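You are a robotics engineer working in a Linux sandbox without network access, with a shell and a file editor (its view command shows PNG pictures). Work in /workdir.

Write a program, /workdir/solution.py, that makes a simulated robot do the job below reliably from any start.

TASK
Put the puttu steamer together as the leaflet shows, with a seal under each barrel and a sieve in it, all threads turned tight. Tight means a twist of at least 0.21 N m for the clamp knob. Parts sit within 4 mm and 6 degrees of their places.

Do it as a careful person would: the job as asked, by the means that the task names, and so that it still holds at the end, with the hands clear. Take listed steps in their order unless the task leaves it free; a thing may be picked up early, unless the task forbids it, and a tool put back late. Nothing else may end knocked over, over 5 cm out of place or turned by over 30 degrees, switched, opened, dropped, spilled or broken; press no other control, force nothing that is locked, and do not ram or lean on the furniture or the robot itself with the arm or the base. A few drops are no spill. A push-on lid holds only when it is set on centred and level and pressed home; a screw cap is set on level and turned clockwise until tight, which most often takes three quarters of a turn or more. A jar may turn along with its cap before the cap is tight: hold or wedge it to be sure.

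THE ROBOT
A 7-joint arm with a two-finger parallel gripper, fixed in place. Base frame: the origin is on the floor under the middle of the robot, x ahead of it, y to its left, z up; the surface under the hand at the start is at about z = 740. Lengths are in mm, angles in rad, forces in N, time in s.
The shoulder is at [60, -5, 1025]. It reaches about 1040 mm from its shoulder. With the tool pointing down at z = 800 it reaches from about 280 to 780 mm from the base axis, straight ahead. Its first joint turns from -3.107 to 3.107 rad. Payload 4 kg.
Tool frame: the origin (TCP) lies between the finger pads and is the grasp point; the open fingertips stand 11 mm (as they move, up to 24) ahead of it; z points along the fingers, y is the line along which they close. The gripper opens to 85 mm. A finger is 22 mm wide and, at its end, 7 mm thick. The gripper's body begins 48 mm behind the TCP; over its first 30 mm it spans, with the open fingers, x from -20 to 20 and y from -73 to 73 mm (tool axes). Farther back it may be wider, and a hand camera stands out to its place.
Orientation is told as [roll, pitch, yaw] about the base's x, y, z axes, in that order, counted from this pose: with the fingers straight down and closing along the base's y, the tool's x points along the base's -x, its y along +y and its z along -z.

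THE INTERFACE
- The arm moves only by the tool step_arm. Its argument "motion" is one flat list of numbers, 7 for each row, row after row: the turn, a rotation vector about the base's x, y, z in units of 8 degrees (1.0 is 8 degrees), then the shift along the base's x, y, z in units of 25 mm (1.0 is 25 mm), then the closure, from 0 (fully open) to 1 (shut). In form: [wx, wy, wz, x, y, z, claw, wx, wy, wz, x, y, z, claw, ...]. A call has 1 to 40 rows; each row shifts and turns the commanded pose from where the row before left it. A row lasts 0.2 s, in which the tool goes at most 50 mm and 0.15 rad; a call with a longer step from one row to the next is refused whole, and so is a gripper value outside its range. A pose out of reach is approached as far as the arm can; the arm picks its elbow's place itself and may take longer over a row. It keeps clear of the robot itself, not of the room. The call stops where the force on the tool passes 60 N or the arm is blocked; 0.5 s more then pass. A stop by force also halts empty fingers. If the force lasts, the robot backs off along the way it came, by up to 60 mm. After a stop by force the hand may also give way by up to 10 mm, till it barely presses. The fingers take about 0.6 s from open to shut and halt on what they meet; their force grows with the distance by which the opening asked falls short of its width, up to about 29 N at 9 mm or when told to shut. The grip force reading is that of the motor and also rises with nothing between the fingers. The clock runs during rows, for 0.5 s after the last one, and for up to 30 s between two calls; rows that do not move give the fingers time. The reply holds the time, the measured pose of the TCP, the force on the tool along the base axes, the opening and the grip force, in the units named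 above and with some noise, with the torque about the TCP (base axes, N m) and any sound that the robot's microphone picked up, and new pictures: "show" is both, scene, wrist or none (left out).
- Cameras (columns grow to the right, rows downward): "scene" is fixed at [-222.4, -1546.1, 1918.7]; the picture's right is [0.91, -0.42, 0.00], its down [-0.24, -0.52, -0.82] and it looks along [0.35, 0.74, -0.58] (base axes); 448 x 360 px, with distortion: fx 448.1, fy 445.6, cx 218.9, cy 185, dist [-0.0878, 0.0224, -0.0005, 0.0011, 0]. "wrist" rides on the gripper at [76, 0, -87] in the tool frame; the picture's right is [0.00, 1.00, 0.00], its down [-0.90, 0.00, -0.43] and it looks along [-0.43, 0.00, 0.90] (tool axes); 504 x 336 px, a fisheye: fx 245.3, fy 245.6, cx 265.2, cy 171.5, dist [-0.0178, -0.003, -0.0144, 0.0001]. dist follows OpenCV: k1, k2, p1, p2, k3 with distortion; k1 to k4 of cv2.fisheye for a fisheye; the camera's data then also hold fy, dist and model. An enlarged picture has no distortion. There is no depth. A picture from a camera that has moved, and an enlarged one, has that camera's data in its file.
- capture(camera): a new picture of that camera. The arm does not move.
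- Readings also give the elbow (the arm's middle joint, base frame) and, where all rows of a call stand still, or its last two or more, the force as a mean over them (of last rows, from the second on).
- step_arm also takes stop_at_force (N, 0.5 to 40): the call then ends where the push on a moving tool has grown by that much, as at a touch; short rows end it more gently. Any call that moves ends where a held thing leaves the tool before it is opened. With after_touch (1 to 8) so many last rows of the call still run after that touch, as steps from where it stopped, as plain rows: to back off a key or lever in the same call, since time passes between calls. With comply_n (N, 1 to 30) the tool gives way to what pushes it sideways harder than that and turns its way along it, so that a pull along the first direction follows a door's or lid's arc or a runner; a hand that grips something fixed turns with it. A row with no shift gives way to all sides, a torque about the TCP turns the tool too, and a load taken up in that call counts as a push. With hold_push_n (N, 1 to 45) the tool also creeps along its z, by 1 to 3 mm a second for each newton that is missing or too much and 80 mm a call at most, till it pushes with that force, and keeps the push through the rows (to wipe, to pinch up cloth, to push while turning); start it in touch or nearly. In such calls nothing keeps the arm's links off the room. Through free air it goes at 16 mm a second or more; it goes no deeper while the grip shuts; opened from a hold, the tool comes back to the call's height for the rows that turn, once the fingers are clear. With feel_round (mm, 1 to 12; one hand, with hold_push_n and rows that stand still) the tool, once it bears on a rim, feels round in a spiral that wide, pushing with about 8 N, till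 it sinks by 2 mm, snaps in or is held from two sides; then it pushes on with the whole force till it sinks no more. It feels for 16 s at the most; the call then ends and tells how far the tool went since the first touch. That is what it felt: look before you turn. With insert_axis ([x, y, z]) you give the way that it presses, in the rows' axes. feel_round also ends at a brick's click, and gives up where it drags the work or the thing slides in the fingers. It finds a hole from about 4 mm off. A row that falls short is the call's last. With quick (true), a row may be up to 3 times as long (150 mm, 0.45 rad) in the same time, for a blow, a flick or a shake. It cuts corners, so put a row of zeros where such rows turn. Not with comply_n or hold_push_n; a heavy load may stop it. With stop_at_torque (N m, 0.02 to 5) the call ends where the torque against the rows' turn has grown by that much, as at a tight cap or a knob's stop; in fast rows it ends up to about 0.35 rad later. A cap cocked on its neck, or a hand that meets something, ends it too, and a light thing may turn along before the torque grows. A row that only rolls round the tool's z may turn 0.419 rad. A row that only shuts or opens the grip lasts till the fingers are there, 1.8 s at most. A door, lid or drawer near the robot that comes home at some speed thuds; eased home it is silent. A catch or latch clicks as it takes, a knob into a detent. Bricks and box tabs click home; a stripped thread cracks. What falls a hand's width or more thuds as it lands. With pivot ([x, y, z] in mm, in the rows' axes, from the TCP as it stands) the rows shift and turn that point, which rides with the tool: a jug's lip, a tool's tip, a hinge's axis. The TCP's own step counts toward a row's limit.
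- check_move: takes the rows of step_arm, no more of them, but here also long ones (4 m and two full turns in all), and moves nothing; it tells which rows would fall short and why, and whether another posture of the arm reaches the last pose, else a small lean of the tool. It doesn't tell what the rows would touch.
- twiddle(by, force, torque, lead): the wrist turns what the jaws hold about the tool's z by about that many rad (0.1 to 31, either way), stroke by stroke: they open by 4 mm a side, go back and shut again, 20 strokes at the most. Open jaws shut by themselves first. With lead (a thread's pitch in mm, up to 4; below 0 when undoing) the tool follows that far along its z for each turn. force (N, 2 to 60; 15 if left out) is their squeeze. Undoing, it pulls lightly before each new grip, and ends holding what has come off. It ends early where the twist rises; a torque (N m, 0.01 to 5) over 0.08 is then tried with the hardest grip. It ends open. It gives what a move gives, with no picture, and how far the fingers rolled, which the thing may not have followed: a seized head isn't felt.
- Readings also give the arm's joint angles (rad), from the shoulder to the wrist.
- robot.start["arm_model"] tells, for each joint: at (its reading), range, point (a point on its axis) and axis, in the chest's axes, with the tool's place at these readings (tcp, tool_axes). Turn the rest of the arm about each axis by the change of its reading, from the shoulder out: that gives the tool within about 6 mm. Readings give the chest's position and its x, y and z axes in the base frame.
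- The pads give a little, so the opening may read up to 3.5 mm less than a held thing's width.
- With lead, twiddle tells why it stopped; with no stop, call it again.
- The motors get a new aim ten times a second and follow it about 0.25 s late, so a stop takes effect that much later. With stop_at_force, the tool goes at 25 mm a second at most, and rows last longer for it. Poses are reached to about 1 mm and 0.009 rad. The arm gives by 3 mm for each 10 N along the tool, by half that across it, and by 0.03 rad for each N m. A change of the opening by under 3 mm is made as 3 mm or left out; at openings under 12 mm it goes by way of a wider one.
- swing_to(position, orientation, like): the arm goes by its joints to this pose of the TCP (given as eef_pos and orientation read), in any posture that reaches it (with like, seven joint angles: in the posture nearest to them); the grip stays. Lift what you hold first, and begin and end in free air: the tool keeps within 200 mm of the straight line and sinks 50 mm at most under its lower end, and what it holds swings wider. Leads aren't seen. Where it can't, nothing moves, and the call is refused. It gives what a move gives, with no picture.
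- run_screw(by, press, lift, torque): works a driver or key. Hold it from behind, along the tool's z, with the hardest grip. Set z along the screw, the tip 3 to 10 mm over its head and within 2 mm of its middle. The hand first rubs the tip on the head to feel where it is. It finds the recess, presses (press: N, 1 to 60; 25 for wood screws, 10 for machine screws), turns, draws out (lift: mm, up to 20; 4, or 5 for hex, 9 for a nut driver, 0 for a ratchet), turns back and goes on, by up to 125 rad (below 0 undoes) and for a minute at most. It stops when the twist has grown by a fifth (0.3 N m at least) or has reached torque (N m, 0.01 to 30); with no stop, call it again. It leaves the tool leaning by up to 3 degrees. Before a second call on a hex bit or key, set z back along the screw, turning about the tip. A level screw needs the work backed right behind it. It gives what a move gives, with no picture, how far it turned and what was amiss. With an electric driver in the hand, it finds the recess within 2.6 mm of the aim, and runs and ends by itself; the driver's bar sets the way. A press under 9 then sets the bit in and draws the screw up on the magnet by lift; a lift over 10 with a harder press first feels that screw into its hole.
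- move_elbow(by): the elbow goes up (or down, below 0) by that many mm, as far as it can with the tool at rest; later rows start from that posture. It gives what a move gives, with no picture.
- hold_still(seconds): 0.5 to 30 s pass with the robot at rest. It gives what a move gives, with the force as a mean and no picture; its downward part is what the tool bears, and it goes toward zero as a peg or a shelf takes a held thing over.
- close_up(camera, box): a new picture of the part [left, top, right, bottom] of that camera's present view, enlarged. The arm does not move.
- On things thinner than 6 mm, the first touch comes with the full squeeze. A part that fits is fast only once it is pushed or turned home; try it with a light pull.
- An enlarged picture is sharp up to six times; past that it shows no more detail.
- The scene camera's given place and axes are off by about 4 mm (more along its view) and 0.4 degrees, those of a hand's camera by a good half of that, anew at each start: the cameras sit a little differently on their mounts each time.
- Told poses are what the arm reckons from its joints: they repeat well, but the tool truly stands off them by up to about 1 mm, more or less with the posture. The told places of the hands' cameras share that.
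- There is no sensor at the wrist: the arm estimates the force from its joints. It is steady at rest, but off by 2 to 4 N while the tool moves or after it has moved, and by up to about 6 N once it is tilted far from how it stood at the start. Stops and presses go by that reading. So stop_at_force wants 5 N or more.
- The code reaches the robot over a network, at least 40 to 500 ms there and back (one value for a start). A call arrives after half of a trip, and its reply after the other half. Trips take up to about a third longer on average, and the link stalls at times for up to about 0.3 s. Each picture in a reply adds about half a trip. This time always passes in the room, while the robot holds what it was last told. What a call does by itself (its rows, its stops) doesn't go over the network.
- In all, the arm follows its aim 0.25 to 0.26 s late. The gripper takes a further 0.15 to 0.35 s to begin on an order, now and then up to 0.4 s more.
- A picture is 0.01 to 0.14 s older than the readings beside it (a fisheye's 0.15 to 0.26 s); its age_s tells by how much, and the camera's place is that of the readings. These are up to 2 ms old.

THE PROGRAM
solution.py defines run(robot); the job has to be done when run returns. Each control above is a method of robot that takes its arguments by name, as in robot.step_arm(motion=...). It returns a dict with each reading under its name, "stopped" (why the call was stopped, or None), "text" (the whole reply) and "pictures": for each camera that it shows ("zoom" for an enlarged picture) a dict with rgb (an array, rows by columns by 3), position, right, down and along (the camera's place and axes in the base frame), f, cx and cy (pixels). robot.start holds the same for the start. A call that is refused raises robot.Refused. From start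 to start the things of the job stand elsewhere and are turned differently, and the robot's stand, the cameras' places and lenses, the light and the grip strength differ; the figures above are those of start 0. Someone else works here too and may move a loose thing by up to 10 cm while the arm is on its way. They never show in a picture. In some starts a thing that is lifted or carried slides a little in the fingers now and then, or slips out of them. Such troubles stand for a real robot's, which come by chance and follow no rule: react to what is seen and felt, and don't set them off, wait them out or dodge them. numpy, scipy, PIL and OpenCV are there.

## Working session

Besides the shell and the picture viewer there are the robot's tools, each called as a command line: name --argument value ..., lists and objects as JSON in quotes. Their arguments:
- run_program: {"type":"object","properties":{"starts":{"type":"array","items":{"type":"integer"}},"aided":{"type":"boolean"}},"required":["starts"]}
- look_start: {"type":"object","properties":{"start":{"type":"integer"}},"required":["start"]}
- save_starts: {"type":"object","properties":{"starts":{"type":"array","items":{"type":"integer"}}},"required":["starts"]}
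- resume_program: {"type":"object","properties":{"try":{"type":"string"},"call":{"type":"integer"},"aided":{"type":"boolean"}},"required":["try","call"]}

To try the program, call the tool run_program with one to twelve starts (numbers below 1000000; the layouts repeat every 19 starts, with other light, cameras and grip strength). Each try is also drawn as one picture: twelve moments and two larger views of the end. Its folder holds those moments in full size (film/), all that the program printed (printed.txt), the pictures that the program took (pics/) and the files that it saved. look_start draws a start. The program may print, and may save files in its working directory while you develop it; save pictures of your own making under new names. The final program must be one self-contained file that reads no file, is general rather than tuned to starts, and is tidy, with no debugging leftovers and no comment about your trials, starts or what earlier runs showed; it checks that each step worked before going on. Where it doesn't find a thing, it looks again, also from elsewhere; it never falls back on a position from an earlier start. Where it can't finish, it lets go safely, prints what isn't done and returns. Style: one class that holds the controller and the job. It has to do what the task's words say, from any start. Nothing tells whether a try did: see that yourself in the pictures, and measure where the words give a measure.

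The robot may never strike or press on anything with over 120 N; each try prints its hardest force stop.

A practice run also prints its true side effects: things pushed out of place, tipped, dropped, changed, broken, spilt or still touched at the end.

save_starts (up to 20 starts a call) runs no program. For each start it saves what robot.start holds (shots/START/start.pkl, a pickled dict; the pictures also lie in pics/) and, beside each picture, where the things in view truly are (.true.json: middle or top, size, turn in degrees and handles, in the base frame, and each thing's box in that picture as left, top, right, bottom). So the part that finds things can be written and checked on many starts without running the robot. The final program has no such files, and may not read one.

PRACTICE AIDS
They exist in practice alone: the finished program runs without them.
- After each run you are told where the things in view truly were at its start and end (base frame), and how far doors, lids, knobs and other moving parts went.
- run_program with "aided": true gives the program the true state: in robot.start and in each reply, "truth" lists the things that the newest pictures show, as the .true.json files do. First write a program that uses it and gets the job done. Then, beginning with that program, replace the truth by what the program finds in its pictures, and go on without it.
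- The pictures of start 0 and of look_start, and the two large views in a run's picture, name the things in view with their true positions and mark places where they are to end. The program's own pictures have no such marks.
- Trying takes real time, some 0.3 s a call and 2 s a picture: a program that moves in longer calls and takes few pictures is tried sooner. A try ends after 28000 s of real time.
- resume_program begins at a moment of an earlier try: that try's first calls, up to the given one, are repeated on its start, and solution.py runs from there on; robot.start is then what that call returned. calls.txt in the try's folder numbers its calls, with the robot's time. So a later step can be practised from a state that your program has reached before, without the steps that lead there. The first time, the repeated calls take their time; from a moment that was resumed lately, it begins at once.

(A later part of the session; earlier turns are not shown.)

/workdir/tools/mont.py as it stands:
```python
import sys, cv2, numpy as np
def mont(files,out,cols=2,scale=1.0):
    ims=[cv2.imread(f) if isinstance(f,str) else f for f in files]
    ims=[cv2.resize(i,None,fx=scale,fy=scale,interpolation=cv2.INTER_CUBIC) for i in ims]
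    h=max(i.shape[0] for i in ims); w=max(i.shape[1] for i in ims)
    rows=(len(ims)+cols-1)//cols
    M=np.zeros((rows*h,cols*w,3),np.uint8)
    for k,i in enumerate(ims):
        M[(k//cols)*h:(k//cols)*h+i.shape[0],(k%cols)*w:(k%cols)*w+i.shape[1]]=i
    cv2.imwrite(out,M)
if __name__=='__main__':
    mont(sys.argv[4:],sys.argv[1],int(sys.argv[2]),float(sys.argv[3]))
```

```bash
cd /workdir; sed -n 660,945p src/main.py; cat src/dev.py
```

```text
        return picture

    # ---------------------------------------------------------------- taking and setting down

    def choose(self, kind):
        things = [thing for thing in self.loose if thing.kind == kind]
        if not things:
            raise RuntimeError(f'no {kind} is to be seen')
        return min(things, key=lambda thing: self.radius(thing.pose))

    def grasp_position(self, kind, foot, rotation, side):
        """Where the TCP is when the pads' ends hold a part that has its foot there."""
        part, slope = PARTS[kind], np.arccos(min(1.0, -rotation[2, 2]))
        pinch = foot + side * part.wall * rotation[:, 1] + self.up(part.hold + 8 * np.cos(slope) + 11 * np.sin(slope))
        return pinch - (self.fingertip(part.width) - 8) * rotation[:, 2]

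    def plan_grasp(self, thing):
        """The tool's axes, and the side for a ring, that keep the hand most upright and clear of the neighbours."""
        part, foot, obstacles = PARTS[thing.kind], thing.pose[:3], self.obstacles()
        obstacles = obstacles[np.linalg.norm(obstacles[:, :2] - foot[:2], axis=1) > 1]
        swivels = np.arange(0.8, 5.5, 0.13)
        if thing.kind == 'deck':
            swivels = (thing.pose[5] + np.pi - self.azimuth(foot) + np.add.outer(THIRDS, [-0.2, 0, 0.2]).ravel()) % (2 * np.pi)
        best = (np.inf, None, None)
        for lean in (0, 0.1, -0.1, 0.2, -0.2, 0.3, -0.3, 0.4, -0.4, 0.5, 0.6, 0.7, 0.8, 0.9, 1.0):
            awkward = 40 * abs(lean) + (100 if thing.kind == 'knob' else 5) * (lean != 0)
            for swivel, side in itertools.product(swivels if awkward < best[0] else [], (-1, 1) if part.wall else (0,)):
                rotation = self.orient(self.azimuth(foot) + swivel, lean)
                position = self.grasp_position(thing.kind, foot, rotation, side)
                if self.reachable(position, rotation) and self.reachable(position + self.up(CRUISE - foot[2]), rotation):
                    cost = awkward + 2 * abs(swivel - np.pi) + self.crowding(position, rotation, part.opening, obstacles)
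                    best = min(best, (cost, rotation, side), key=lambda plan: plan[0])
        if best[1] is None:
            raise RuntimeError(f'the {thing.kind} is out of reach')
        return best[1:]

    def pick(self, thing):
        kind, part = thing.kind, PARTS[thing.kind]
        rotation, side = self.plan_grasp(thing)
        clearance = self.up(part.height - part.hold + 38)
        self.opening = part.opening
        self.travel(self.grasp_position(kind, thing.pose[:3], rotation, side) + clearance, rotation)
        turns = kind == 'deck'
        pose, share, _ = self.measure(kind, thing.pose, [8, 8, 0, 0, 0, 0.06 * turns], [10, 10, 0, 0, 0, turns])
        if share < 0.15:
            raise RuntimeError(f'the {kind} is not where it was')
        position = self.grasp_position(kind, pose[:3], rotation, side)
        self.move(position + self.up(part.height - part.hold + 12), rotation)
        if self.lower(position[2], 9, step=5):
            raise RuntimeError(f'the fingers met something on their way to the {kind}')
        if abs(self.set_fingers(0) - part.width) > 4:
            self.set_fingers(part.opening)
            raise RuntimeError(f'the fingers missed the {kind}')
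        foot = self.rotation.T @ (pose[:3] - self.position)
        foot[1] = -side * part.wall
        self.loose.remove(thing)
        self.load = Record(kind=kind, foot=foot, axes=self.rotation.T @ self.axes(pose), origin=pose,
                           grasp=(position, rotation), lean=self.to_polar(position, rotation)[4])
        self.move(position + self.up(12), step=6)

    def load_pose(self):
        """Where the held part is taken to be."""
        axes = self.rotation @ self.load.axes
        return np.array([*self.position + self.rotation @ self.load.foot, -axes[1, 2], axes[0, 2],
                         np.arctan2(axes[1, 0], axes[0, 0])])

    def measure_load(self):
        """Sees how the part sits in the fingers."""
        kind = self.load.kind
        turns = kind == 'deck'
        span = 14 if kind == 'gasket' else 5
        pose, share, _ = self.measure(kind, self.load_pose(), [span, span, 0, 0, 0, 0.06 * turns], [5, 5, 0, 0, 0, turns])
        if share > 0.15:
            self.load.foot = self.rotation.T @ (pose[:3] - self.position)
            self.load.axes = self.rotation.T @ self.axes(pose)

    def plan_placing(self, seat):
        """The tool's axes that keep the hand clear of the steamer's other parts when the load is at its seat."""
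        kind, part = self.load.kind, PARTS[self.load.kind]
        swivels = np.arange(0.8, 5.5, 0.13)
        if kind == 'deck':
            offset = self.load_pose()[5] - self.azimuth(self.position) - self.to_polar(self.position, self.rotation)[3]
            swivels = (seat[5] - offset - self.azimuth(seat) + THIRDS) % (2 * np.pi)
        obstacles, plans = self.obstacles(), []
        for swivel in swivels:
            rotation = self.orient(self.azimuth(seat) + swivel, self.load.lean)
            position = np.append(seat[:2], TABLE + part.touch) - rotation @ self.load.foot
            if self.reachable(position, rotation) and self.reachable(self.lifted(position, rotation), rotation):
                cost = 4 * abs(swivel - np.pi) + self.crowding(position, rotation, part.width + 12, obstacles)
                plans.append((cost, rotation))
        if not plans:
            raise RuntimeError(f'the place of the {kind} is out of reach')
        return min(plans, key=lambda plan: plan[0])[1]

    def sight_seat(self, seat, rotation):
        """Carries the load to where the camera sees past it onto what it goes on, and measures that."""
        part = PARTS[self.load.kind]
        mark, top, size = {'gasket': ('boiler', LIP_TOP, 0), 'deck': (None, STUD_TOP, 0), 'knob': ('stud', STUD_TOP, 8),
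                           'weight': ('deck', NOZZLE_TOP, 8), 'seal': ('nozzle', NOZZLE_TOP, 20),
                           'barrel': ('nozzle', NOZZLE_TOP, 20)}.get(self.load.kind, ('barrel', BARREL_TOP, 26))
        position = self.lifted(np.append(seat[:2], TABLE + top + 25) - rotation @ self.load.foot, rotation)
        if size:
            forward = np.cross(rotation[:, 1], [0, 0, -1.0])
            camera = rotation @ (CAMERA_PLACE - self.load.foot)
            drop = (position + rotation @ self.load.foot)[2] - TABLE - top
            past = camera @ forward + (part.radius + 2 - camera @ forward) * (1 + drop / camera[2]) + size
            position = self.lifted(position - max(past, 0) * forward, rotation)
        self.travel(position, rotation)
        if mark is None:
            return seat
        expected = seat.copy()
        expected[2] = TABLE + (PARTS[mark].seat if mark in ORDER else 0)
        turns = mark in ('boiler', 'deck')
        span = 2.5 if mark == 'stud' else 6
        pose, share, _ = self.measure(mark, expected, [span, span, 0, 0, 0, 0.03 * turns], [3, 3, 0, 0, 0, 0.1 * turns])
        if share < 0.05:
            raise RuntimeError(f'the {mark} is not where it was')
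        return np.array([*pose[:2], seat[2], 0, 0, pose[5]])

    def foot_height(self):
        return self.load_pose()[2] - TABLE

    def insert(self, seat):
        """Lowers the load into its place by feel; returns that place as measured."""
        kind, part = self.load.kind, PARTS[self.load.kind]
        rotation = self.plan_placing(seat)
        for _ in range(3):
            seat = self.sight_seat(seat, rotation)
            self.measure_load()
            if kind == 'deck':
                held = rotation @ self.load.axes
                miss = (seat[5] - np.arctan2(held[1, 0], held[0, 0]) + np.pi / 3) % (2 * np.pi / 3) - np.pi / 3
                rotation = self.turn([0, 0, miss]) @ rotation
            level = np.append(seat[:2], TABLE) - rotation @ self.load.foot
            self.move(np.append(level[:2], self.aim[0][2]), rotation)
            self.move(level + self.up(part.entry + 7), rotation, step=20)
            if kind == 'sieve':
                if not self.lower(level[2] + part.entry - 8, 6):
                    self.lower(level[2] + part.touch, 6, step=5)
                    return seat
            else:
                self.lower(level[2] + part.touch - 4, 7)
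                if kind == 'knob' and self.foot_height() > part.touch + 2:
                    self.screw(1.5, hold_push_n=5)
                if self.foot_height() < part.touch + 2:
                    return seat
            print(f'the {kind} did not go in: foot at {self.foot_height():.1f}')
        raise RuntimeError(f'the {kind} does not go into its place')

    def put_back(self):
        load = self.load
        position, rotation = load.grasp
        self.travel(position + self.up(25), rotation)
        self.lower(position[2] - 6, 6)
        self.release(PARTS[load.kind].opening)

    def confirm(self, kind, seat):
        """Draws the hand back and sees whether the part sits at its seat."""
        part = PARTS[kind]
        self.rise(TABLE + part.seat + part.height + 45 + self.fingertip(self.opening) - self.position[2])
        turns = kind == 'deck'
        pose, share, _ = self.measure(kind, seat, [0, 0, 6, 0, 0, 0], [1, 1, 10, 0, 0, 0.1 * turns])
        return pose

    # ---------------------------------------------------------------- the knobs

    def screw(self, angle, **guard):
        """Turns the hand clockwise, following the thread; returns how far it turned."""
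        start = self.here()
        before = self.to_polar(self.position, self.rotation)[3]
        sink = 0 if 'hold_push_n' in guard else PITCH * angle / (2 * np.pi)
        self.follow(self.subdivide([start, start - [0, 0, sink, angle, 0, 0]], 30, 0.24), **guard)
        turned = before - self.to_polar(self.position, self.rotation)[3]
        turned = (turned + 0.3) % (2 * np.pi) - 0.3
        if self.load:
            self.load.turned = getattr(self.load, 'turned', 0) + turned
        return turned

    def wind_back(self, place, foot, angle):
        """Opens, turns back so far that a stroke of this angle fits, and takes the knob again."""
        self.release(PARTS['knob'].width + 12)
        start = self.here()
        goal = self.to_polar(self.grasp_position('knob', np.append(place[:2], TABLE + foot), DOWN, 0), DOWN)
        goal[3] = start[3] + max(0.0, angle - 2.8 - self.reply['joint angles'][6])
        self.follow(self.subdivide([start, goal], 30, 0.4) + [goal])
        if abs(self.set_fingers(0) - PARTS['knob'].width) > 4:
            raise RuntimeError('the knob is not on its stud')

    def run_down(self, seat):
        """Turns a knob that has just been set on its stud down to about a millimetre over the deck."""
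        left = (THREAD_START - PARTS['knob'].seat - 1) / PITCH * 2 * np.pi - getattr(self.load, 'turned', 0)
        while left > 0.3:
            stroke = min(left, 5.5)
            self.wind_back(seat, PARTS['knob'].seat + 1 + left * PITCH / (2 * np.pi), stroke)
            turned = self.screw(stroke, stop_at_torque=0.25)
            left -= turned
            if turned < stroke - 0.5:
                print('run down stopped', left)
        self.release(PARTS['knob'].opening)

    def twist(self, count):
        """The mean of several readings of the torque about the upright."""
        return np.mean([self.read(self.robot.hold_still(seconds=0.5))['torque'][2] for _ in range(count)])

    def tighten(self):
        for lap in range(3):
            for seat in self.fitted['knob']:
                self.opening = PARTS['knob'].opening
                rotation = self.orient(self.azimuth(seat) + 5.4)
                position = self.grasp_position('knob', seat[:3], rotation, 0)
                self.travel(position + self.up(30), rotation)
                self.lower(position[2], 9, step=5)
                rest = self.twist(8)
                self.set_fingers(0)
                log = [round(rest, 2), round(self.twist(4), 2)]
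                total = 0
                while total < 4.5:
                    total += self.screw(0.25 if lap == 0 else 0.08)
                    felt = self.twist(3) - rest
                    log.append((round(total, 2), round(felt, 2)))
                    if felt > (0.15 if lap == 0 else 0.3) and self.twist(5) - rest > (0.12 if lap == 0 else 0.27):
                        break
                self.set_fingers(PARTS['knob'].opening)
                print('tighten', lap, log, round(self.twist(8), 2))

    # ---------------------------------------------------------------- the job

    def seat(self, kind):
        """Where the next part of this kind belongs."""
        index = len(self.fitted[kind])
        seat = (self.boiler if kind in ('gasket', 'deck') else self.fitted['deck'][0]).copy()
        if kind == 'knob':
            seat[:3] += STUD_CIRCLE * self.heading(seat[5] + THIRDS[index])
        elif kind in ('seal', 'barrel'):
            nozzles = seat[:3] + NOZZLE_CIRCLE * self.heading(seat[5] + np.pi / 3 + THIRDS)
            seat[:3] = sorted(nozzles, key=self.radius, reverse=True)[index]
        elif kind in ('sieve', 'lid'):
            seat = self.fitted['barrel'][index].copy()
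        seat[2:5] = TABLE + PARTS[kind].seat, 0, 0
        return seat

    def install(self, kind):
        part = PARTS[kind]
        if kind in ('gasket', 'deck'):
            self.measure_boiler()
        self.pick(self.choose(kind))
        seat = self.insert(self.seat(kind))
        if kind == 'knob':
            self.run_down(seat)
        else:
            if kind in ('barrel', 'lid'):
                self.lower(self.aim[0][2] - 8, 10, step=1)
            self.release(part.width + 8)
        self.fitted[kind].append(self.confirm(kind, seat))

    def attempt(self, action, *arguments):
        """Does a step; after a trouble it frees the hand, looks the table over and tries again."""
        for _ in range(3):
            try:
                return action(*arguments)
            except RuntimeError as trouble:
                print(f'{trouble}; looking again')
                if self.load and self.holding():
                    self.put_back()
                self.load = None
                self.rise(60)
                self.survey()
        raise RuntimeError('gave up')

    def run(self):
        pictures = self.survey()
        self.attempt(self.calibrate)
        self.detect(pictures)
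        for kind in ORDER:
            while len(self.fitted[kind]) < PARTS[kind].count:
                self.attempt(self.install, kind)
            if kind == 'knob':
                self.tighten()
        self.opening = OPEN
        self.overview(self.facing, 330)


def run(robot):
    SteamerJob(robot).run()


# ======================= development harness =======================
import pickle as _pk, sys as _sys, os as _os, traceback as _tb, time as _time
np.set_printoptions(precision=2, suppress=True, linewidth=220)
_log = open('log.txt', 'w', buffering=1)
_os.makedirs('fits', exist_ok=True)
_N = {'nozzle seal':'seal','boiler gasket':'gasket','barrel sieve':'sieve','clamp knob':'knob','puttu barrel':'barrel','nozzle deck':'deck','vent weight':'weight','barrel lid':'lid'}
class _Spy:
    def __init__(s, r): s._r = r; s.start = r.start; s.Refused = r.Refused; s.n = 0; s.truth = None; s.clock = 0
    def __getattr__(s, name):
        f = getattr(s._r, name)
        def g(**kw):
            s.n += 1
            r = f(**kw)
            if r.get('truth') is not None: s.truth = r['truth']
            s.clock = r.get('clock', s.clock)
            if name == 'step_arm':
                ex = [l[:110] for l in r['text'].split('\n') if not l.startswith(('clock','eef','orien','ft_','torque','grip_','joint','elbow','chest')) and l.strip()]
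                g_ = {k: v for k, v in kw.items() if k != 'motion'}
                print(f"  #{s.n} t{s.clock} rows{len(kw['motion'])//7} {g_ or ''} p{r['eef_pos']} F{r['ft_force']} T{r['torque'][2]} w{r['grip_width']} j7 {r['joint angles'][6]} {ex or ''}", file=_log)
            return r
        return g
_print = print
def print(*a, **k):
    _print(*a, **k)
    if 'file' not in k: _print('PRINT', *a, file=_log)
def _wrap(cls):
    cnt = [0]
    om = cls.measure
    def measure(s, kind, pose, spans, slack):
        t0 = _time.process_time()
        out = om(s, kind, pose, spans, slack); res, share, pic = out
        who = _sys._getframe(1).f_code.co_name; cnt[0] += 1
        tr = ''
        if s.robot.truth and kind in ORDER:
            c = [np.array(t['centre']) for t in s.robot.truth if _N.get(t['name']) == kind]
            if c:
                c = min(c, key=lambda c: np.hypot(*(c[:2] - res[:2]))) - [0, 0, PARTS[kind].height / 2]
                if kind == 'deck': c = c - 13.6 * s.heading(res[5] + THIRDS)[np.argmin(np.linalg.norm(c - 13.6 * s.heading(res[5] + THIRDS) - res[:3], axis=1))]
                if np.hypot(*(c[:2] - res[:2])) < 30: tr = f'err {res[:3] - c}'
        name = f'{cnt[0]:03d}_{who}_{kind}'
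        print(f"FIT {name} #{s.robot.n} share {share:.2f} at {res[:3]} d {res[:3] - pose[:3]} {(res[3:] - pose[3:]) * 57.3} {tr}", file=_log)
        o = s.outline(kind); im = pic['rgb'][:, :, ::-1].copy(); org = s.camera(pic)[0]; ax = s.axes(res)
        o = o[o[:, 6] * np.sum((o[:, 3:6] @ ax.T) * (org - res[:3] - o[:, :3] @ ax.T), 1) >= 0]
        for q in s.project(pic, o[:, :3] @ ax.T + res[:3]):
            if np.all(abs(q) < 2000): cv2.circle(im, tuple(np.round(q).astype(int).tolist()), 1, (0, 255, 255), -1)
        cv2.putText(im, f'{name} {share:.2f}', (4, 22), 0, .7, (0, 255, 0), 2)
        cv2.imwrite(f'fits/{name}.jpg', im)
        _pk.dump(dict(pic=pic, kind=kind, pose=np.array(pose), spans=spans, slack=slack, mount=s.mount.copy(), res=res, share=share, who=who, truth=s.robot.truth, hand=(s.position, s.rotation), width=s.reply['grip_width']), open(f'fits/{name}.pkl', 'wb'))
        return out
    cls.measure = measure
    def after(name, say):
        o = getattr(cls, name)
        def f(s, *a, **k):
            r = o(s, *a, **k); print(name.upper(), f'#{s.robot.n} t{s.robot.clock}', say(s, r, a), file=_log); return r
        setattr(cls, name, f)
    after('detect', lambda s, r, a: (_pk.dump(a[0], open(f'survey{s.robot.n}.pkl', 'wb')), r, s.boiler, [(t.kind[:3], *t.pose[:2].round().astype(int).tolist(), round(float(t.score), 2)) for t in s.loose])[1:])
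    after('calibrate', lambda s, r, a: s.mount)
    after('plan_grasp', lambda s, r, a: (a[0].kind, round(s.radius(a[0].pose)), s.to_polar(a[0].pose[:3], r[0])[3:5], r[1]))
    after('plan_placing', lambda s, r, a: s.to_polar(a[0][:3], r)[3:5])
    after('insert', lambda s, r, a: (s.load.kind, round(s.foot_height(), 1), s.load_pose()[:2] - r[:2]))
    def dump(s, r, a):
        d = {k: v for k, v in s.__dict__.items() if k != 'robot'}; _pk.dump(d, open(f'state{s.robot.n}.pkl', 'wb')); return a
    after('install', dump); after('tighten', dump)
_wrap(SteamerJob)
_RESUME = None
def run(robot):
    spy = _Spy(robot)
    if _RESUME:
        j = SteamerJob.__new__(SteamerJob); j.__dict__.update(_pk.load(open(_RESUME, 'rb'))); j.robot = spy
        j.survey0 = j.survey; first = [1]
        j.survey = lambda: None if first and first.pop() else j.survey0()
        j.calibrate = lambda: None; d0 = j.detect; f2 = [1]
        j.detect = lambda p: None if p is None else d0(p)
    else:
        j = SteamerJob(spy)
    try:
        j.run()
    except Exception:
        print(_tb.format_exc()[-900:])
    t = robot.capture(camera='wrist').get('truth') or []
    print('END', [(x['name'].split()[-1], x['centre'], x['tilt']) for x in t], file=_log)
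```

View /workdir/start0/pics/000_scene.png

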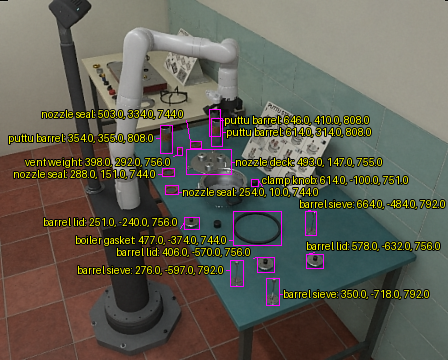

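```bash
cd /workdir; grep -l twiddle runs/*/calls.txt; for f in $(grep -l twiddle runs/*/calls.txt); do echo $f; grep twiddle $f | head -8; done; ls runs/019_start4; tail -30 runs/019_start4/log.txt | cut -c1-260
```

```text
runs/010_start4/calls.txt
runs/011_start4/calls.txt
runs/010_start4/calls.txt
55 133.2 s twiddle
57 167.1 s twiddle
59 200.3 s twiddle
runs/011_start4/calls.txt
55 133.2 s twiddle
57 167.1 s twiddle
59 200.3 s twiddle
60 233.1 s twiddle
61 265.8 s twiddle
62 298.2 s twiddle
63 325.9 s twiddle
calls.txt
film
film.png
fits
log.txt
pics
printed.txt
solution.py
state110.pkl
state157.pkl
state47.pkl
state63.pkl
survey16.pkl
survey30.pkl
  #162 t404.4 rows1  p[587.4, -471.8, 770.1] F[0.8, 0.8, 2.6] T0.09 w30.0 j7 -0.281 ['mean force: [0.79, 0.72, 2.56]']
  #163 t406.1 rows5  p[587.3, -471.4, 782.0] F[1.0, 0.7, 0.5] T-0.06 w30.0 j7 -0.284 ['mean force: [1.07, 0.65, 0.54]']
PLAN_PLACING #163 t406.1 [3.92 0.3 ]
  #164 t412.1 rows26  p[593.8, 12.6, 920.6] F[1.1, 0.2, 0.5] T0.14 w30.0 j7 1.127 ['mean force: [0.97, 0.82, 0.52]']
FIT 026_sight_seat_stud #165 share 0.54 at [606.6   28.09 740.  ] d [-0.69  0.86  0.  ] [0. 0. 0.] 
FIT 027_measure_load_knob #166 share 0.61 at [596.54  15.38 890.51] d [ 0.1  -0.12  0.  ] [0. 0. 0.] 
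  #167 t414.1 rows3  p[603.7, 25.5, 919.9] F[2.0, 1.7, 0.6] T0.06 w30.0 j7 1.082 ['mean force: [1.95, 1.71, 0.86]']
  #168 t415.8 rows5  p[604.3, 24.9, 880.5] F[1.8, 1.4, 2.3] T0.14 w30.0 j7 1.112 ['mean force: [1.79, 1.35, 1.93]']
  #169 t418.9 rows11 {'stop_at_force': 7} p[603.4, 25.7, 866.4] F[1.1, 1.4, 0.5] T0.07 w30.0 j7 1.124 ['stopped in row 11: the force on the tool changed by as much as was asked; the commanded pose now lies on the r']
INSERT #169 t418.9 ('knob', np.float64(96.3), array([-0.6 ,  0.27]))
  #170 t420.2 rows1  p[603.3, 25.7, 866.3] F[0.6, 1.1, 0.5] T0.04 w41.9 j7 1.122 ['mean force: [0.56, 1.25, 0.41]']
PRINT _down
    self.wind_back(seat, PARTS['knob'].seat + 1 + left * PITCH / (2 * np.pi), stroke)
    ~~~~~~~~~~~~~~^^^^^^^^^^^^^^^^^^^^^^^^^^^^^^^^^^^^^^^^^^^^^^^^^^^^^^^^^^^^^^^^^^^
  File "solution.py", line 844, in wind_back
    self.follow(self.subdivide([start, goal], 30, 0.4) + [goal])
    ~~~~~~~~~~~^^^^^^^^^^^^^^^^^^^^^^^^^^^^^^^^^^^^^^^^^^^^^^^^^
  File "solution.py", line 262, in follow
    stopped = self.read(self.robot.step_arm(motion=[float(value) for value in rows], **guard))['stopped']
                        ~~~~~~~~~~~~~~~~~~~^^^^^^^^^^^^^^^^^^^^^^^^^^^^^^^^^^^^^^^^^^^^^^^^^^
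  File "solution.py", line 958, in g
    r = f(**kw)
           ~~~~~~~~~~~~^^
Refused: row 1 steps farther than a row can; nothing moved

END [('gasket', [549.0, -70.0, 819.0], 0), ('deck', [536.0, -71.0, 839.0], 0), ('weight', [371.0, 212.0, 756.0], 0), ('seal', [369.0, 137.0, 744.0], 0), ('barrel', [479.0, 375.0, 808.0], 0), ('sieve', [537.0, -533.0, 792.0], 0), ('lid', [381.0, -296.0, 756.0],
```

```bash
cd /workdir; ls v | head -80; for d in runs/0{08,09,10,11,12}_start*; do echo == $d; ls $d; head -c 1500 $d/printed.txt; done
```

```text
a.png
b.png
s0.png
s1.png
w0.png
w1.png
== runs/008_start4
calls.txt
film
film.png
pics
printed.txt
solution.py
zero p [519.8  30.  949.3] o [  -1.   -2. 2299.] F [0.8, 1.1, 1.5] cam [ 569.8  -26.  1035.5] o [  -1.28    0.06 2297.16]
zero p [519.8  30.  949.2] o [  -1.   -2. 2299.] F [0.9, 1.0, 1.5] cam [ 569.8  -26.  1035.5] o [  -1.24   -0.01 2297.17]
zero p [519.8  30.  949.2] o [  -1.   -2. 2299.] F [0.9, 1.1, 1.4] cam [ 569.8  -26.  1035.5] o [  -1.23    0.06 2297.16]
zero p [519.8  30.  949.2] o [  -1.   -2. 2299.] F [0.9, 1.0, 1.3] cam [ 569.8  -26.  1035.5] o [  -1.24   -0.01 2297.17]
taken
x+.2 p [519.8  30.  949.2] o [  -1.   -2. 2299.] F [0.8, 1.1, 1.5]
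x+.2 p [519.8  30.  949.2] o [  -1.   -2. 2299.] F [0.8, 0.8, 1.4]
x+.2 p [519.8  30.  949.2] o [  -1.   -2. 2299.] F [0.7, 1.2, 1.5]
x+.2 p [520.9  30.  949.1] o [  -1.   -2. 2299.] F [0.3, 0.1, 0.2]
x+.2 p [520.9  30.  949.2] o [  -1.    0. 2299.] F [0.4, 0.1, 0.3]
x+.2 p [520.9  30.  949.2] o [  -1.   -2. 2299.] F [0.3, 0.2, 0.2]
x-.2 p [520.9  30.  949.2] o [  -1.   -2. 2299.] F [0.4, 0.1, 0.2]
x-.2 p [520.9  30.  949.2] o [  -1.   -2. 2299.] F [0.4, 0.1, 0.2]
x-.2 p [520.9  30.  949.2] o [  -1.   -2. 2299.] F [0.3, 0.2, 0.3]
x-.2 p [520.9  30.  949.2] o [  -1.   -2. 2299.] F [0.4, 0.3, 0.3]
x-.2 p [520.9  30.  949.2] o [  -1.   -2. 2299.] F [0.2, 0.1, 0.2]
x-.2 p [520.9  30.  949.2] o [  -1.   -2. 2299.] F [0.3, 0.0, 0.1]
y+.2 p [520.9  30.  949.2] o [  -1.   -2. 2299.] F [0.2, 0.1, 0.1]
y+.2 p [520.   30.8 949.5] o [  -1.    0. 2299.] F [0.6, 0.1, 0.6]
y+.2 p [520.   30.8 949.4] o [  -1.   -2. 2299.] F [0.5, 0.0, 0.5]
y== runs/009_start4
calls.txt
film
film.png
pics
printed.txt
shots.pkl
solution.py
[ 584.9  -327.85] 0.20308919 [ 576.9 -239.2  901. ]
STOP stopped in row 13: the force on the tool changed b
touch t 26.0 p [542.1  19.9 844.4] o [0.0, 0.0, 3.138] F [-0.1, 1.3, 1.3] T [-0.13, -0.11, 0.03] w 8.2 42.3 []
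(array([549.49, -68.7 ]), np.float32(0.25293684))
deck err [ 0.94 -0.29 -1.88] [-14.66  29.12  32.24] [-0.03  0.07 -0.16]
deck err [ 0.4  -0.31  0.12] [-7.98 13.57  9.1 ] [-0.19  0.23 -0.02]
deck err [-0.64 -0.14 -0.55] [-0.57  6.95  6.49] [0.08 0.33 0.3 ]
STOP stopped in row 29: the force on the tool changed b
deck down t 66.9 p [550.4 -70.2 855.7] o [0.026, -0.003, 2.122] F [-0.6, 0.7, 0.2] T [0.24, -0.26, 0.12] w 7.9 42.3 []
[549.08 -70.8  853.37   0.04  -0.1    5.18]
knob t 82.6 p [ 344.3 -463.3  767.2] o [0.002, 0.0, 2.117] F [0.3, 0.7, 2.0] T [-0.11, 0.08, 0.01] w 30.0 41.5 ['mean force: [0.28, 0.61, 1.95]']
STOP stopped in row 7: the force on the tool changed by
knob down t 93.8 p [437.5 -69.8 870.5] o [-0.002, 0.002, 2.962] F [1.2, 1.0, -0.1] T [-0.05, 0.18, 0.11] w 30.0 41.8 []
bottom 843.3
== runs/010_start4
calls.txt
film
film.png
pics
printed.txt
solution.py
dict_keys(['stopped', 'text', 'clock', 'eef_pos', 'orientation', 'ft_force', 'torque', 'grip_width', 'grip_force', 'joint angles', 'elbow', "joints allow a turn about the tool's z of", 'chest position', 'chest axes', 'stopped in row 7', 'pictures', 'arm_model'])
turn t 95.7 p [436.6 -69.6 869.5] o [0.007, -0.002, 2.156] F [-3.0, 1.3, 3.6] T [-0.04, 0.1, 0.12] w 30.0 41.8 []
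-0.668 chest axes: [[1.0, 0.0, 0.0002], [0.0, 1.0, 0.0], [-0.0002, 0.0, 1.0]]
turn t 97.6 p [436.9 -69.4 866. ] o [0.002, -0.005, 1.363] F [-0.1, 1.0, 0.1] T [-0.01, 0.17, 0.01] w 30.0 42.0 []
-1.314 chest axes: [[1.0, 0.0, 0.0001], [0.0, 1.0, 0.0], [-0.0001, 0.0, 1.0]]
turn t 100.1 p [436.9 -69.9 863.1] o [-0.002, -0.002, 0.553] F [-3.1, -0.4, 6.4] T [0.06, 0.08, 0.1] w 30.0 42.3 []
-1.979 chest axes: [[1.0, 0.0, 0.0002], [0.0, 1.0, 0.0], [-0.0002, 0.0, 1.0]]
tw t 133.2 p [436.3 -70.2 862.2] o [-0.005, 0.002, 0.569] F [1.4, 0.3, 0.9] T [-0.04, 0.16, 0.09] w 44.9 0.1 ['mean force: [1.36, 0.27, 0.86]', 'fingers rolled: 6.283', 'strokes: 3']
-1.943
tw t 167.1 p [436.6 -70.  861.3] o [-0.014, 0.002, 0.558] F [0.7, 0.8, 1.0] T [0.01, 0.05, 0.12] w 44.9 0.1 ['mean force: [0.63, 0.58, 1.04]', 'fingers rolled: 6.283', 'strokes: 4']
-1.85
tw t 200.3 p [436.5 -69.4 860.3] o [-0.016, 0.007, 0.56] F [1.3, 0.9, 1.3] T [-0.05, 0.0, 0.12] w 44.9 0.0 ['mean force: [1.26, 0.76, 1.42]', 'fingers rolled: 6.283', 'strokes: 3']
-1.878
== runs/011_start4
calls.txt
film
film.png
pics
printed.txt
solution.py
tw t 233.1 p [436.6 -69.7 859.2] o [-0.017, 0.014, 0.562] F [-0.2, -1.1, 2.1] T [0.29, -0.15, -0.04] w 44.9 0.0 ['mean force: [0.19, -1.18, 2.08]', 'fingers rolled: 6.283', 'strokes: 3']
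29.626893043518066
tw t 265.8 p [436.5 -69.9 858.4] o [-0.009, 0.018, 0.576] F [0.0, -0.2, 0.6] T [0.18, -0.06, 0.07] w 44.6 0.0 ['mean force: [0.58, -0.46, 0.85]', 'fingers rolled: 6.283', 'strokes: 3']
63.46061706542969
tw t 298.2 p [436.2 -70.4 857.3] o [-0.001, 0.019, 0.573] F [0.1, 0.6, 1.5] T [-0.19, -0.15, 0.01] w 44.6 0.1 ['mean force: [0.41, 0.33, 1.56]', 'fingers rolled: 6.283', 'strokes: 3']
95.74173641204834
tw t 325.9 p [436.  -70.5 857.2] o [0.016, 0.003, 1.824] F [0.2, 0.4, 0.8] T [0.14, -0.14, 0.01] w 43.9 0.2 ['mean force: [0.14, 0.31, 0.78]', 'fingers rolled: 1.257', 'strokes: 3', 'stopped: the twist at the wrist rose to the torque asked for']
119.8377537727356
clock: 325.9
eef_pos: [436.0, -70.5, 857.2]
orientation: [0.016, 0.003, 1.824]
ft_force: [0.2, 0.4, 0.8]
mean force: [0.14, 0.31, 0.78]
torque: [0.14, -0.14, 0.01]
grip_width: 43.9
grip_force: 0.2
joint angles: [0.133, 0.463, 0.426, 1.997, -0.258, 0.747, -0.871]
elbow: [248.9, 19.1, 1400.0]
chest position: [-0.1, 0.1, 1024.8]
chest axes: [[1.0, 0.0, 0.0], [0.0, 1.0, 0.0], [0.0, 0.0, 1.0]]
fingers rolled: 1.257
strokes: 3
stopped: the twist at the wrist rose to the torque asked for
grip t 329.1 p [436.1 -70.5 857.4] o [0.014, 0.003, 1.826] F [0.2, 0.0, 0.8] T [0.17, -0.23, 0.02] w 29.7 41.7 ['mean force: [0.02, 0.15, 1== runs/012_start4
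calls.txt
film
film.png
printed.txt
solution.py
push t 96.1 p [437.1 -69.9 870.4] o [-0.001, 0.002, 2.962] F [-0.1, 1.3, 4.0] T [-0.07, 0.2, 0.11] w 30.0 42.0 ['mean force: [-0.03, 1.26, 4.62]']
bottom 843.1999999999999
engage t 97.7 p [436.4 -69.7 869.5] o [0.003, 0.002, 2.363] F [-0.7, -0.7, 2.1] T [0.0, 0.25, 0.02] w 30.0 41.6 []
bottom 842.3
engage t 99.3 p [436.8 -69.8 866.6] o [0.004, -0.006, 1.763] F [-3.4, 0.7, 2.2] T [0.09, 0.12, 0.11] w 30.0 41.9 []
bottom 839.4
engage t 100.8 p [436.5 -70.  863.4] o [0.002, -0.002, 1.157] F [-1.3, -0.4, 2.6] T [0.0, 0.12, 0.12] w 30.0 41.7 []
bottom 836.1999999999999
stroke t 115.0 p [437.2 -70.1 861.4] o [0.004, -0.005, 0.515] F [-2.4, -0.4, 0.1] T [0.19, 0.01, -0.02] w 30.0 41.5 []
bottom 834.1999999999999 -1.419
stroke t 129.9 p [437.  -69.4 860.5] o [-0.002, -0.005, 0.517] F [-1.8, 0.5, 3.1] T [0.08, -0.05, 0.1] w 29.7 41.6 []
bottom 833.3 -1.424
stroke t 142.9 p [437.  -68.8 858.6] o [-0.002, -0.007, 0.513] F [-2.7, 2.0, 1.5] T [-0.13, -0.04, 0.12] w 29.0 42.2 []
bottom 831.4 -1.459
stroke t 156.1 p [438.  -69.3 857.2] o [-0.003, -0.005, 0.516] F [2.2, 2.1, 1.3] T [0.23, -0.24, 0.2] w 29.7 41.8 []
bottom 830.0 -1.41
stroke t 171.5 p [437.  -69.2 856.2] o [0.0, -0.003, 0.517] F [-0.7, -0.4, 0.8] T [0.05, -0.21, 0.06] w 30.0 41.4 []
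bottom 829.0 -1.41
STOP stopped in row 9: the force on the tool changed by
knob down t 198.3 p [607.2  28.2 868.9] o [0.005, 0.002, -1.736] F [1.5, 0.3, 1.4] T [0.08, -0.02, 0.06] w 30.0 41.6 []
bottom 842.0
push t 200.6 p [607.1  28.1 865.6] o [0
```

```bash
cd /workdir; for d in runs/013_start4 runs/014_start4; do echo == $d; cut -c1-220 $d/printed.txt | tail -60; done; tail -50 runs/014_start4/solution.py
```

```text
== runs/013_start4
384.0  0.7 [-0.1, -0.06, 0.01] [([535.0, -71.0, 839.0], -90.0)]
399.4  0.7 [0.03, 0.04, -0.04] [([535.0, -71.0, 839.0], -89.0)]
422.1  0.7 [-0.13, 0.0, 0.03] [([535.0, -71.0, 839.0], -90.0), ([606.0, 28.0, 842.0], 101.0)]
436.9  0.7 [-0.01, -0.03, 0.2] [([535.0, -71.0, 839.0], -90.0), ([606.0, 28.0, 841.0], -180.0)]
462.2  0.7 [0.02, -0.03, 0.09] [([536.0, -72.0, 839.0], -90.0), ([436.0, -71.0, 841.0], 53.0)]
477.4  0.7 [-0.06, 0.06, -0.01] [([536.0, -71.0, 839.0], -90.0), ([436.0, -71.0, 840.0], 133.0)]
491.1 stopped in row 22: the torque grew by the amount asked; the commanded  1.69 [0.05, 0.1, -0.12] [([536.0, -71.0, 840.0], -90.0), ([436.0, -71.0, 839.0], -92.0)]
-2.55 0.33  [([536.0, -71.0, 840.0], -90.0), ([436.0, -70.0, 839.0], -97.0)]
-2.65 0.5  [([536.0, -71.0, 840.0], -90.0), ([436.0, -70.0, 839.0], -102.0)]
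-2.75 0.42  [([536.0, -71.0, 840.0], -90.0), ([436.0, -70.0, 839.0], -103.0)]
-2.85 0.36  [([536.0, -71.0, 840.0], -90.0), ([436.0, -70.0, 839.0], -104.0)]
-2.96 0.37  [([536.0, -71.0, 840.0], -90.0), ([436.0, -70.0, 839.0], -104.0)]
-3.05 0.35  [([536.0, -71.0, 840.0], -90.0), ([436.0, -70.0, 839.0], -105.0)]
3.14 0.51  [([536.0, -71.0, 840.0], -90.0), ([436.0, -70.0, 839.0], -107.0)]
524.1  0.7 [0.07, -0.12, 0.25] [([536.0, -70.0, 839.0], -90.0)]
534.2 stopped in row 2: the torque grew by the amount asked; the commanded p 5.44 [0.04, 0.04, 0.11] [([536.0, -70.0, 839.0], -90.0)]
-2.67 0.32  [([536.0, -70.0, 839.0], -90.0)]
-2.77 0.19  [([536.0, -70.0, 839.0], -90.0)]
-2.87 0.38  [([536.0, -70.0, 839.0], -90.0)]
-2.97 0.27  [([536.0, -70.0, 839.0], -90.0)]
-3.07 0.15  [([536.0, -70.0, 839.0], -90.0)]
3.11 0.27  [([536.0, -70.0, 839.0], -90.0)]
3.01 0.23  [([536.0, -70.0, 839.0], -90.0)]
2.91 0.26  [([536.0, -70.0, 839.0], -90.0)]
2.81 0.18  [([536.0, -70.0, 839.0], -90.0)]
570.7  0.7 [-0.17, -0.26, 0.1] [([535.0, -70.0, 839.0], -90.0), ([606.0, 29.0, 840.0], -101.0)]
581.8 stopped in row 6: the torque grew by the amount asked; the commanded p 4.64 [-0.31, 0.06, 0.12] [([535.0, -71.0, 839.0], -90.0), ([605.0, 29.0, 840.0], -156.0)]
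-2.33 0.12  [([535.0, -71.0, 839.0], -90.0)]
-2.43 0.12  [([535.0, -71.0, 839.0], -90.0)]
-2.52 0.11  [([535.0, -71.0, 839.0], -90.0)]
-2.62 0.27  [([535.0, -71.0, 839.0], -90.0)]
-2.73 0.12  [([535.0, -71.0, 839.0], -90.0)]
-2.82 0.08  [([535.0, -71.0, 839.0], -90.0)]
-2.92 0.34  [([535.0, -71.0, 839.0], -90.0)]
-3.02 0.25  [([535.0, -71.0, 839.0], -90.0), ([606.0, 28.0, 840.0], 158.0)]
-3.12 0.36  [([535.0, -71.0, 839.0], -90.0), ([606.0, 28.0, 840.0], 153.0)]
== runs/014_start4
42 42.2 [ 0.13  0.17  0.17 -0.01  0.1   0.08  0.13  0.08  0.16  0.09  0.19  0.18  0.12  0.12  0.09  0.07  0.04  0.06  0.15  0.05 -0.09 -0.02  0.06  0.09] [0.11 0.14 0.08 0.04] []
0 30.0 [0.65 0.37 0.32 0.78 0.77 0.48 0.27 0.68 0.44 0.32 0.59 0.66 0.4  0.8  0.47 0.36 0.39 0.36 0.33 0.51 0.46 0.37 0.45 0.56] [0.56 0.49 0.46 0.45] [142.0, 129.0, 129.0, 129.0, 121.0, 115.0, 110.0, 102.0]
42 41.2 [ 0.2   0.03  0.01  0.05  0.14  0.07 -0.04  0.13  0.14  0.14  0.17  0.18  0.13  0.08  0.07  0.15  0.03 -0.04  0.29 -0.09  0.14  0.24  0.38  0.33] [0.08 0.12 0.07 0.21] []
0 0.0 [ 0.03  0.13  0.12  0.1   0.11  0.    0.    0.05  0.17  0.08  0.17 -0.09  0.07 -0.03 -0.08  0.12  0.04 -0.11 -0.01  0.24  0.23  0.21  0.08  0.06] [0.08 0.06 0.   0.13] [None, None, None, None, None, None, None, Non
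        s.claw=float(np.clip(1-w/85,0,1)); return s.read(s.r.step_arm(motion=([0.]*6+[s.claw])*n))
    def to(s,xy,z,R=None,**kw): return s.go([xy[0],xy[1],z],R,still=2,**kw)
    def over(s,xy,z,R,H=950):
        s.to(s.ap,max(H,s.p[2])); s.to(xy,H,R); s.to(xy,z,R)
    def touch(s,xy,z,R,f=6,step=2):
        return s.go([xy[0],xy[1],z],R,step=step,stop_at_force=f)
    def side(s,X,h=25):
        c=SC; v=np.array([c['right'],c['down'],c['along']])@(np.array(X,float)-c['position']);x=v[:2]/v[2];r2=x@x
        x=x*(1+c['dist'][0]*r2+c['dist'][1]*r2*r2);u=x*[c['f'],c['fy']]+[c['cx'],c['cy']]
        s.r.close_up(camera='scene',box=[float(t) for t in (u[0]-h,u[1]-h*.8,u[0]+h,u[1]+h*.8)])
    def sync(s,r): s.read(r); s.ap=s.p.copy(); s.aR=s.R.copy(); return r
    def cap(s): 
        p=s.r.capture(camera='wrist')['pictures']['wrist']; p['tp']=s.p.copy(); s.shots.append(p); return p
def U(a): return np.array([np.cos(a),np.sin(a)])
SC=pickle.load(open('/workdir/shots/4/start.pkl','rb'))['pictures']['scene']
np.set_printoptions(precision=2,suppress=True,linewidth=200)
import sys; sys.path.insert(0,'/workdir/tools')
import geo
CAL=np.load('/workdir/cal4.npy')[:6]

from scipy.optimize import least_squares
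def deckpose(p,x0):
    "x=(x,y,z of nozzle tops,tx,ty,ear angle)"
    def pts(x): return np.array([[*(53.35*U(x[5]+np.pi/3+k*2*np.pi/3)),0] for k in range(3)])@Rot.from_rotvec([x[3],x[4],0]).as_matrix().T+x[:3]
    obs=np.array([geo.hole(p,X,CAL,r=8.5)[0] for X in pts(np.array(x0))])
    r=least_squares(lambda x:(geo.proj(p,pts(x),CAL)-obs).ravel(),x0,x_scale=[1,1,1,.01,.01,.01]); return r.x
def run(robot):
    a=A(robot); t0=time.time(); a.claw=.5
    B=np.array([549.2,-70.3])
    def roll(ang,dz=0,per=0.4,**kw):
        n=int(np.ceil(abs(ang)/per))
        r=a.read(robot.step_arm(motion=[0,0,ang/n/np.radians(8),0,0,dz/n/25,a.claw]*n,**kw))
        a.aR=Rz(ang)@a.aR; a.ap[2]+=dz
        if r['stopped']: a.aR=tool(split(a.R)[1]); a.ap[2]=a.p[2]
        return r
    def psi(): return (split(a.aR)[1]-azim(a.ap))%(2*np.pi)

    def tr(S):
        t=robot.capture(camera='scene')['truth']+robot.capture(camera='wrist')['truth']
        return [x['yaw'] for x in t if ('knob' in x['name'] and np.hypot(*(x['centre'][:2]-S))<9)][:1]
    a.grip(45)
    for ang in (np.pi/3,np.pi):
        S=B+112.7*U(ang+.004); R=tool(azim([*S,0])+5.6); a.over(S,855,R,H=900)
        for w in (42,0):
          a.grip(42); roll(5.6-psi()); a.grip(w); T=[];Y=[]
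          for k in range(24):
            roll(-.2); T.append(a.last['torque'][2])
            if w==0 and k%3==2: Y+=tr(S) or [None]
          print(w,a.last['grip_width'],np.array(T),np.mean(np.reshape(T,(-1,6)),1),Y)
        a.grip(45); a.to(S,900)
```

```bash
cd /workdir; python3 tools/mont.py v/a.png 4 0.5 runs/019_start4/fits/0{08,09,10,11,12,13,14,15,16,17,18,19}*.jpg; grep FIT runs/019_start4/log.txt | cut -c1-200
```

```text
FIT 001_calibrate_deck #18 share 0.83 at [574.89 192.01 738.64] d [ 1.14 -1.74 -1.36] [ 0.   -0.09  0.43] err [ 1.29  1.2  -1.36]
FIT 002_calibrate_deck #20 share 0.83 at [574.24 191.09 737.67] d [ 0.49 -2.66 -2.33] [ 0.02 -0.05  0.4 ] err [ 0.64  0.29 -2.33]
FIT 003_calibrate_deck #22 share 0.84 at [573.24 190.62 737.56] d [-0.51 -3.13 -2.44] [-0.05 -0.11  0.43] err [-0.35 -0.19 -2.44]
FIT 004_calibrate_deck #24 share 0.86 at [574.64 191.27 738.11] d [ 0.89 -2.48 -1.89] [ 0.05 -0.09  0.41] err [ 1.04  0.47 -1.89]
FIT 005_calibrate_deck #26 share 0.86 at [573.38 191.91 737.55] d [-0.37 -1.84 -2.45] [0.03 0.05 0.4 ] err [-0.21  1.11 -2.45]
FIT 006_calibrate_deck #28 share 0.86 at [573.25 192.41 737.84] d [-0.5  -1.34 -2.16] [-0.03  0.07  0.42] err [-0.35  1.61 -2.16]
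FIT 007_calibrate_deck #30 share 0.85 at [572.21 191.76 737.77] d [-1.54 -1.99 -2.23] [-0.11  0.01  0.44] err [-1.39  0.95 -2.23]
FIT 008_measure_boiler_boiler #32 share 0.80 at [550.11 -70.   741.68] d [-1.14 -1.25  1.68] [0.   0.   0.04] 
FIT 009_pick_gasket #34 share 0.46 at [ 578.95 -327.96  740.  ] d [0.2  0.79 0.  ] [0. 0. 0.] err [1.95 1.04 0.5 ]
FIT 010_sight_seat_boiler #40 share 0.37 at [549.11 -68.52 740.  ] d [-0.99  1.48  0.  ] [ 0.    0.   -0.58] 
FIT 011_measure_load_gasket #41 share 0.39 at [549.72 -69.02 890.21] d [-0.42  0.78  0.  ] [0. 0. 0.] err [-0.28  1.98 -0.29]
FIT 012_confirm_gasket #47 share 0.45 at [548.95 -67.34 816.87] d [-0.16  1.18  2.37] [0. 0. 0.] err [-1.05  2.66  1.37]
FIT 013_measure_boiler_boiler #49 share 0.52 at [550.57 -69.85 744.6 ] d [0.46 0.14 2.92] [0.   0.   0.05] 
FIT 014_pick_deck #51 share 0.66 at [573.27 191.55 740.  ] d [-0.48  0.3   0.  ] [ 0.  0. -0.] err [-0.33  0.77  0.  ]
FIT 015_measure_load_deck #57 share 0.61 at [551.06 -69.69 889.4 ] d [0.09 0.76 0.  ] [0.   0.   0.03] err [ 0.46  0.38 -0.6 ]
FIT 016_confirm_deck #63 share 0.66 at [550.77 -70.27 824.18] d [ 0.2  -0.42  0.18] [ 0.   0.  -0.1] err [0.17 0.75 0.18]
FIT 017_pick_knob #65 share 0.68 at [ 363.03 -406.7   740.  ] d [-0.72 -0.45  0.  ] [0. 0. 0.] 
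FIT 018_sight_seat_stud #71 share 0.58 at [435.64 -70.01 740.  ] d [-2.43  0.06  0.  ] [0. 0. 0.] 
FIT 019_measure_load_knob #72 share 0.58 at [437.92 -70.44 890.1 ] d [ 0.53 -0.38  0.  ] [0. 0. 0.] 
FIT 020_confirm_knob #110 share 0.59 at [434.87 -70.39 830.9 ] d [-0.77 -0.38  2.9 ] [0. 0. 0.] 
FIT 021_pick_knob #112 share 0.65 at [ 344.58 -463.34  740.  ] d [-1.67  0.41  0.  ] [0. 0. 0.] err [-0.42  0.66  0.  ]
FIT 022_sight_seat_stud #118 share 0.50 at [ 606.23 -168.25  740.  ] d [-0.72 -0.28  0.  ] [0. 0. 0.] 
FIT 023_measure_load_knob #119 share 0.74 at [ 605.91 -167.4   889.9 ] d [-0.39  0.06  0.  ] [0. 0. 0.] err [-1.09  0.6  -0.1 ]
FIT 024_confirm_knob #157 share 0.53 at [ 605.76 -168.33  831.32] d [-0.47 -0.08  3.32] [0. 0. 0.] err [-0.24  0.67  2.32]
FIT 025_pick_knob #159 share 0.75 at [ 588.53 -475.47  740.  ] d [-0.22 -1.72  0.  ] [0. 0. 0.] 
FIT 026_sight_seat_stud #165 share 0.54 at [606.6   28.09 740.  ] d [-0.69  0.86  0.  ] [0. 0. 0.] 
FIT 027_measure_load_knob #166 share 0.61 at [596.54  15.38 890.51] d [ 0.1  -0.12  0.  ] [0. 0. 0.] 
```

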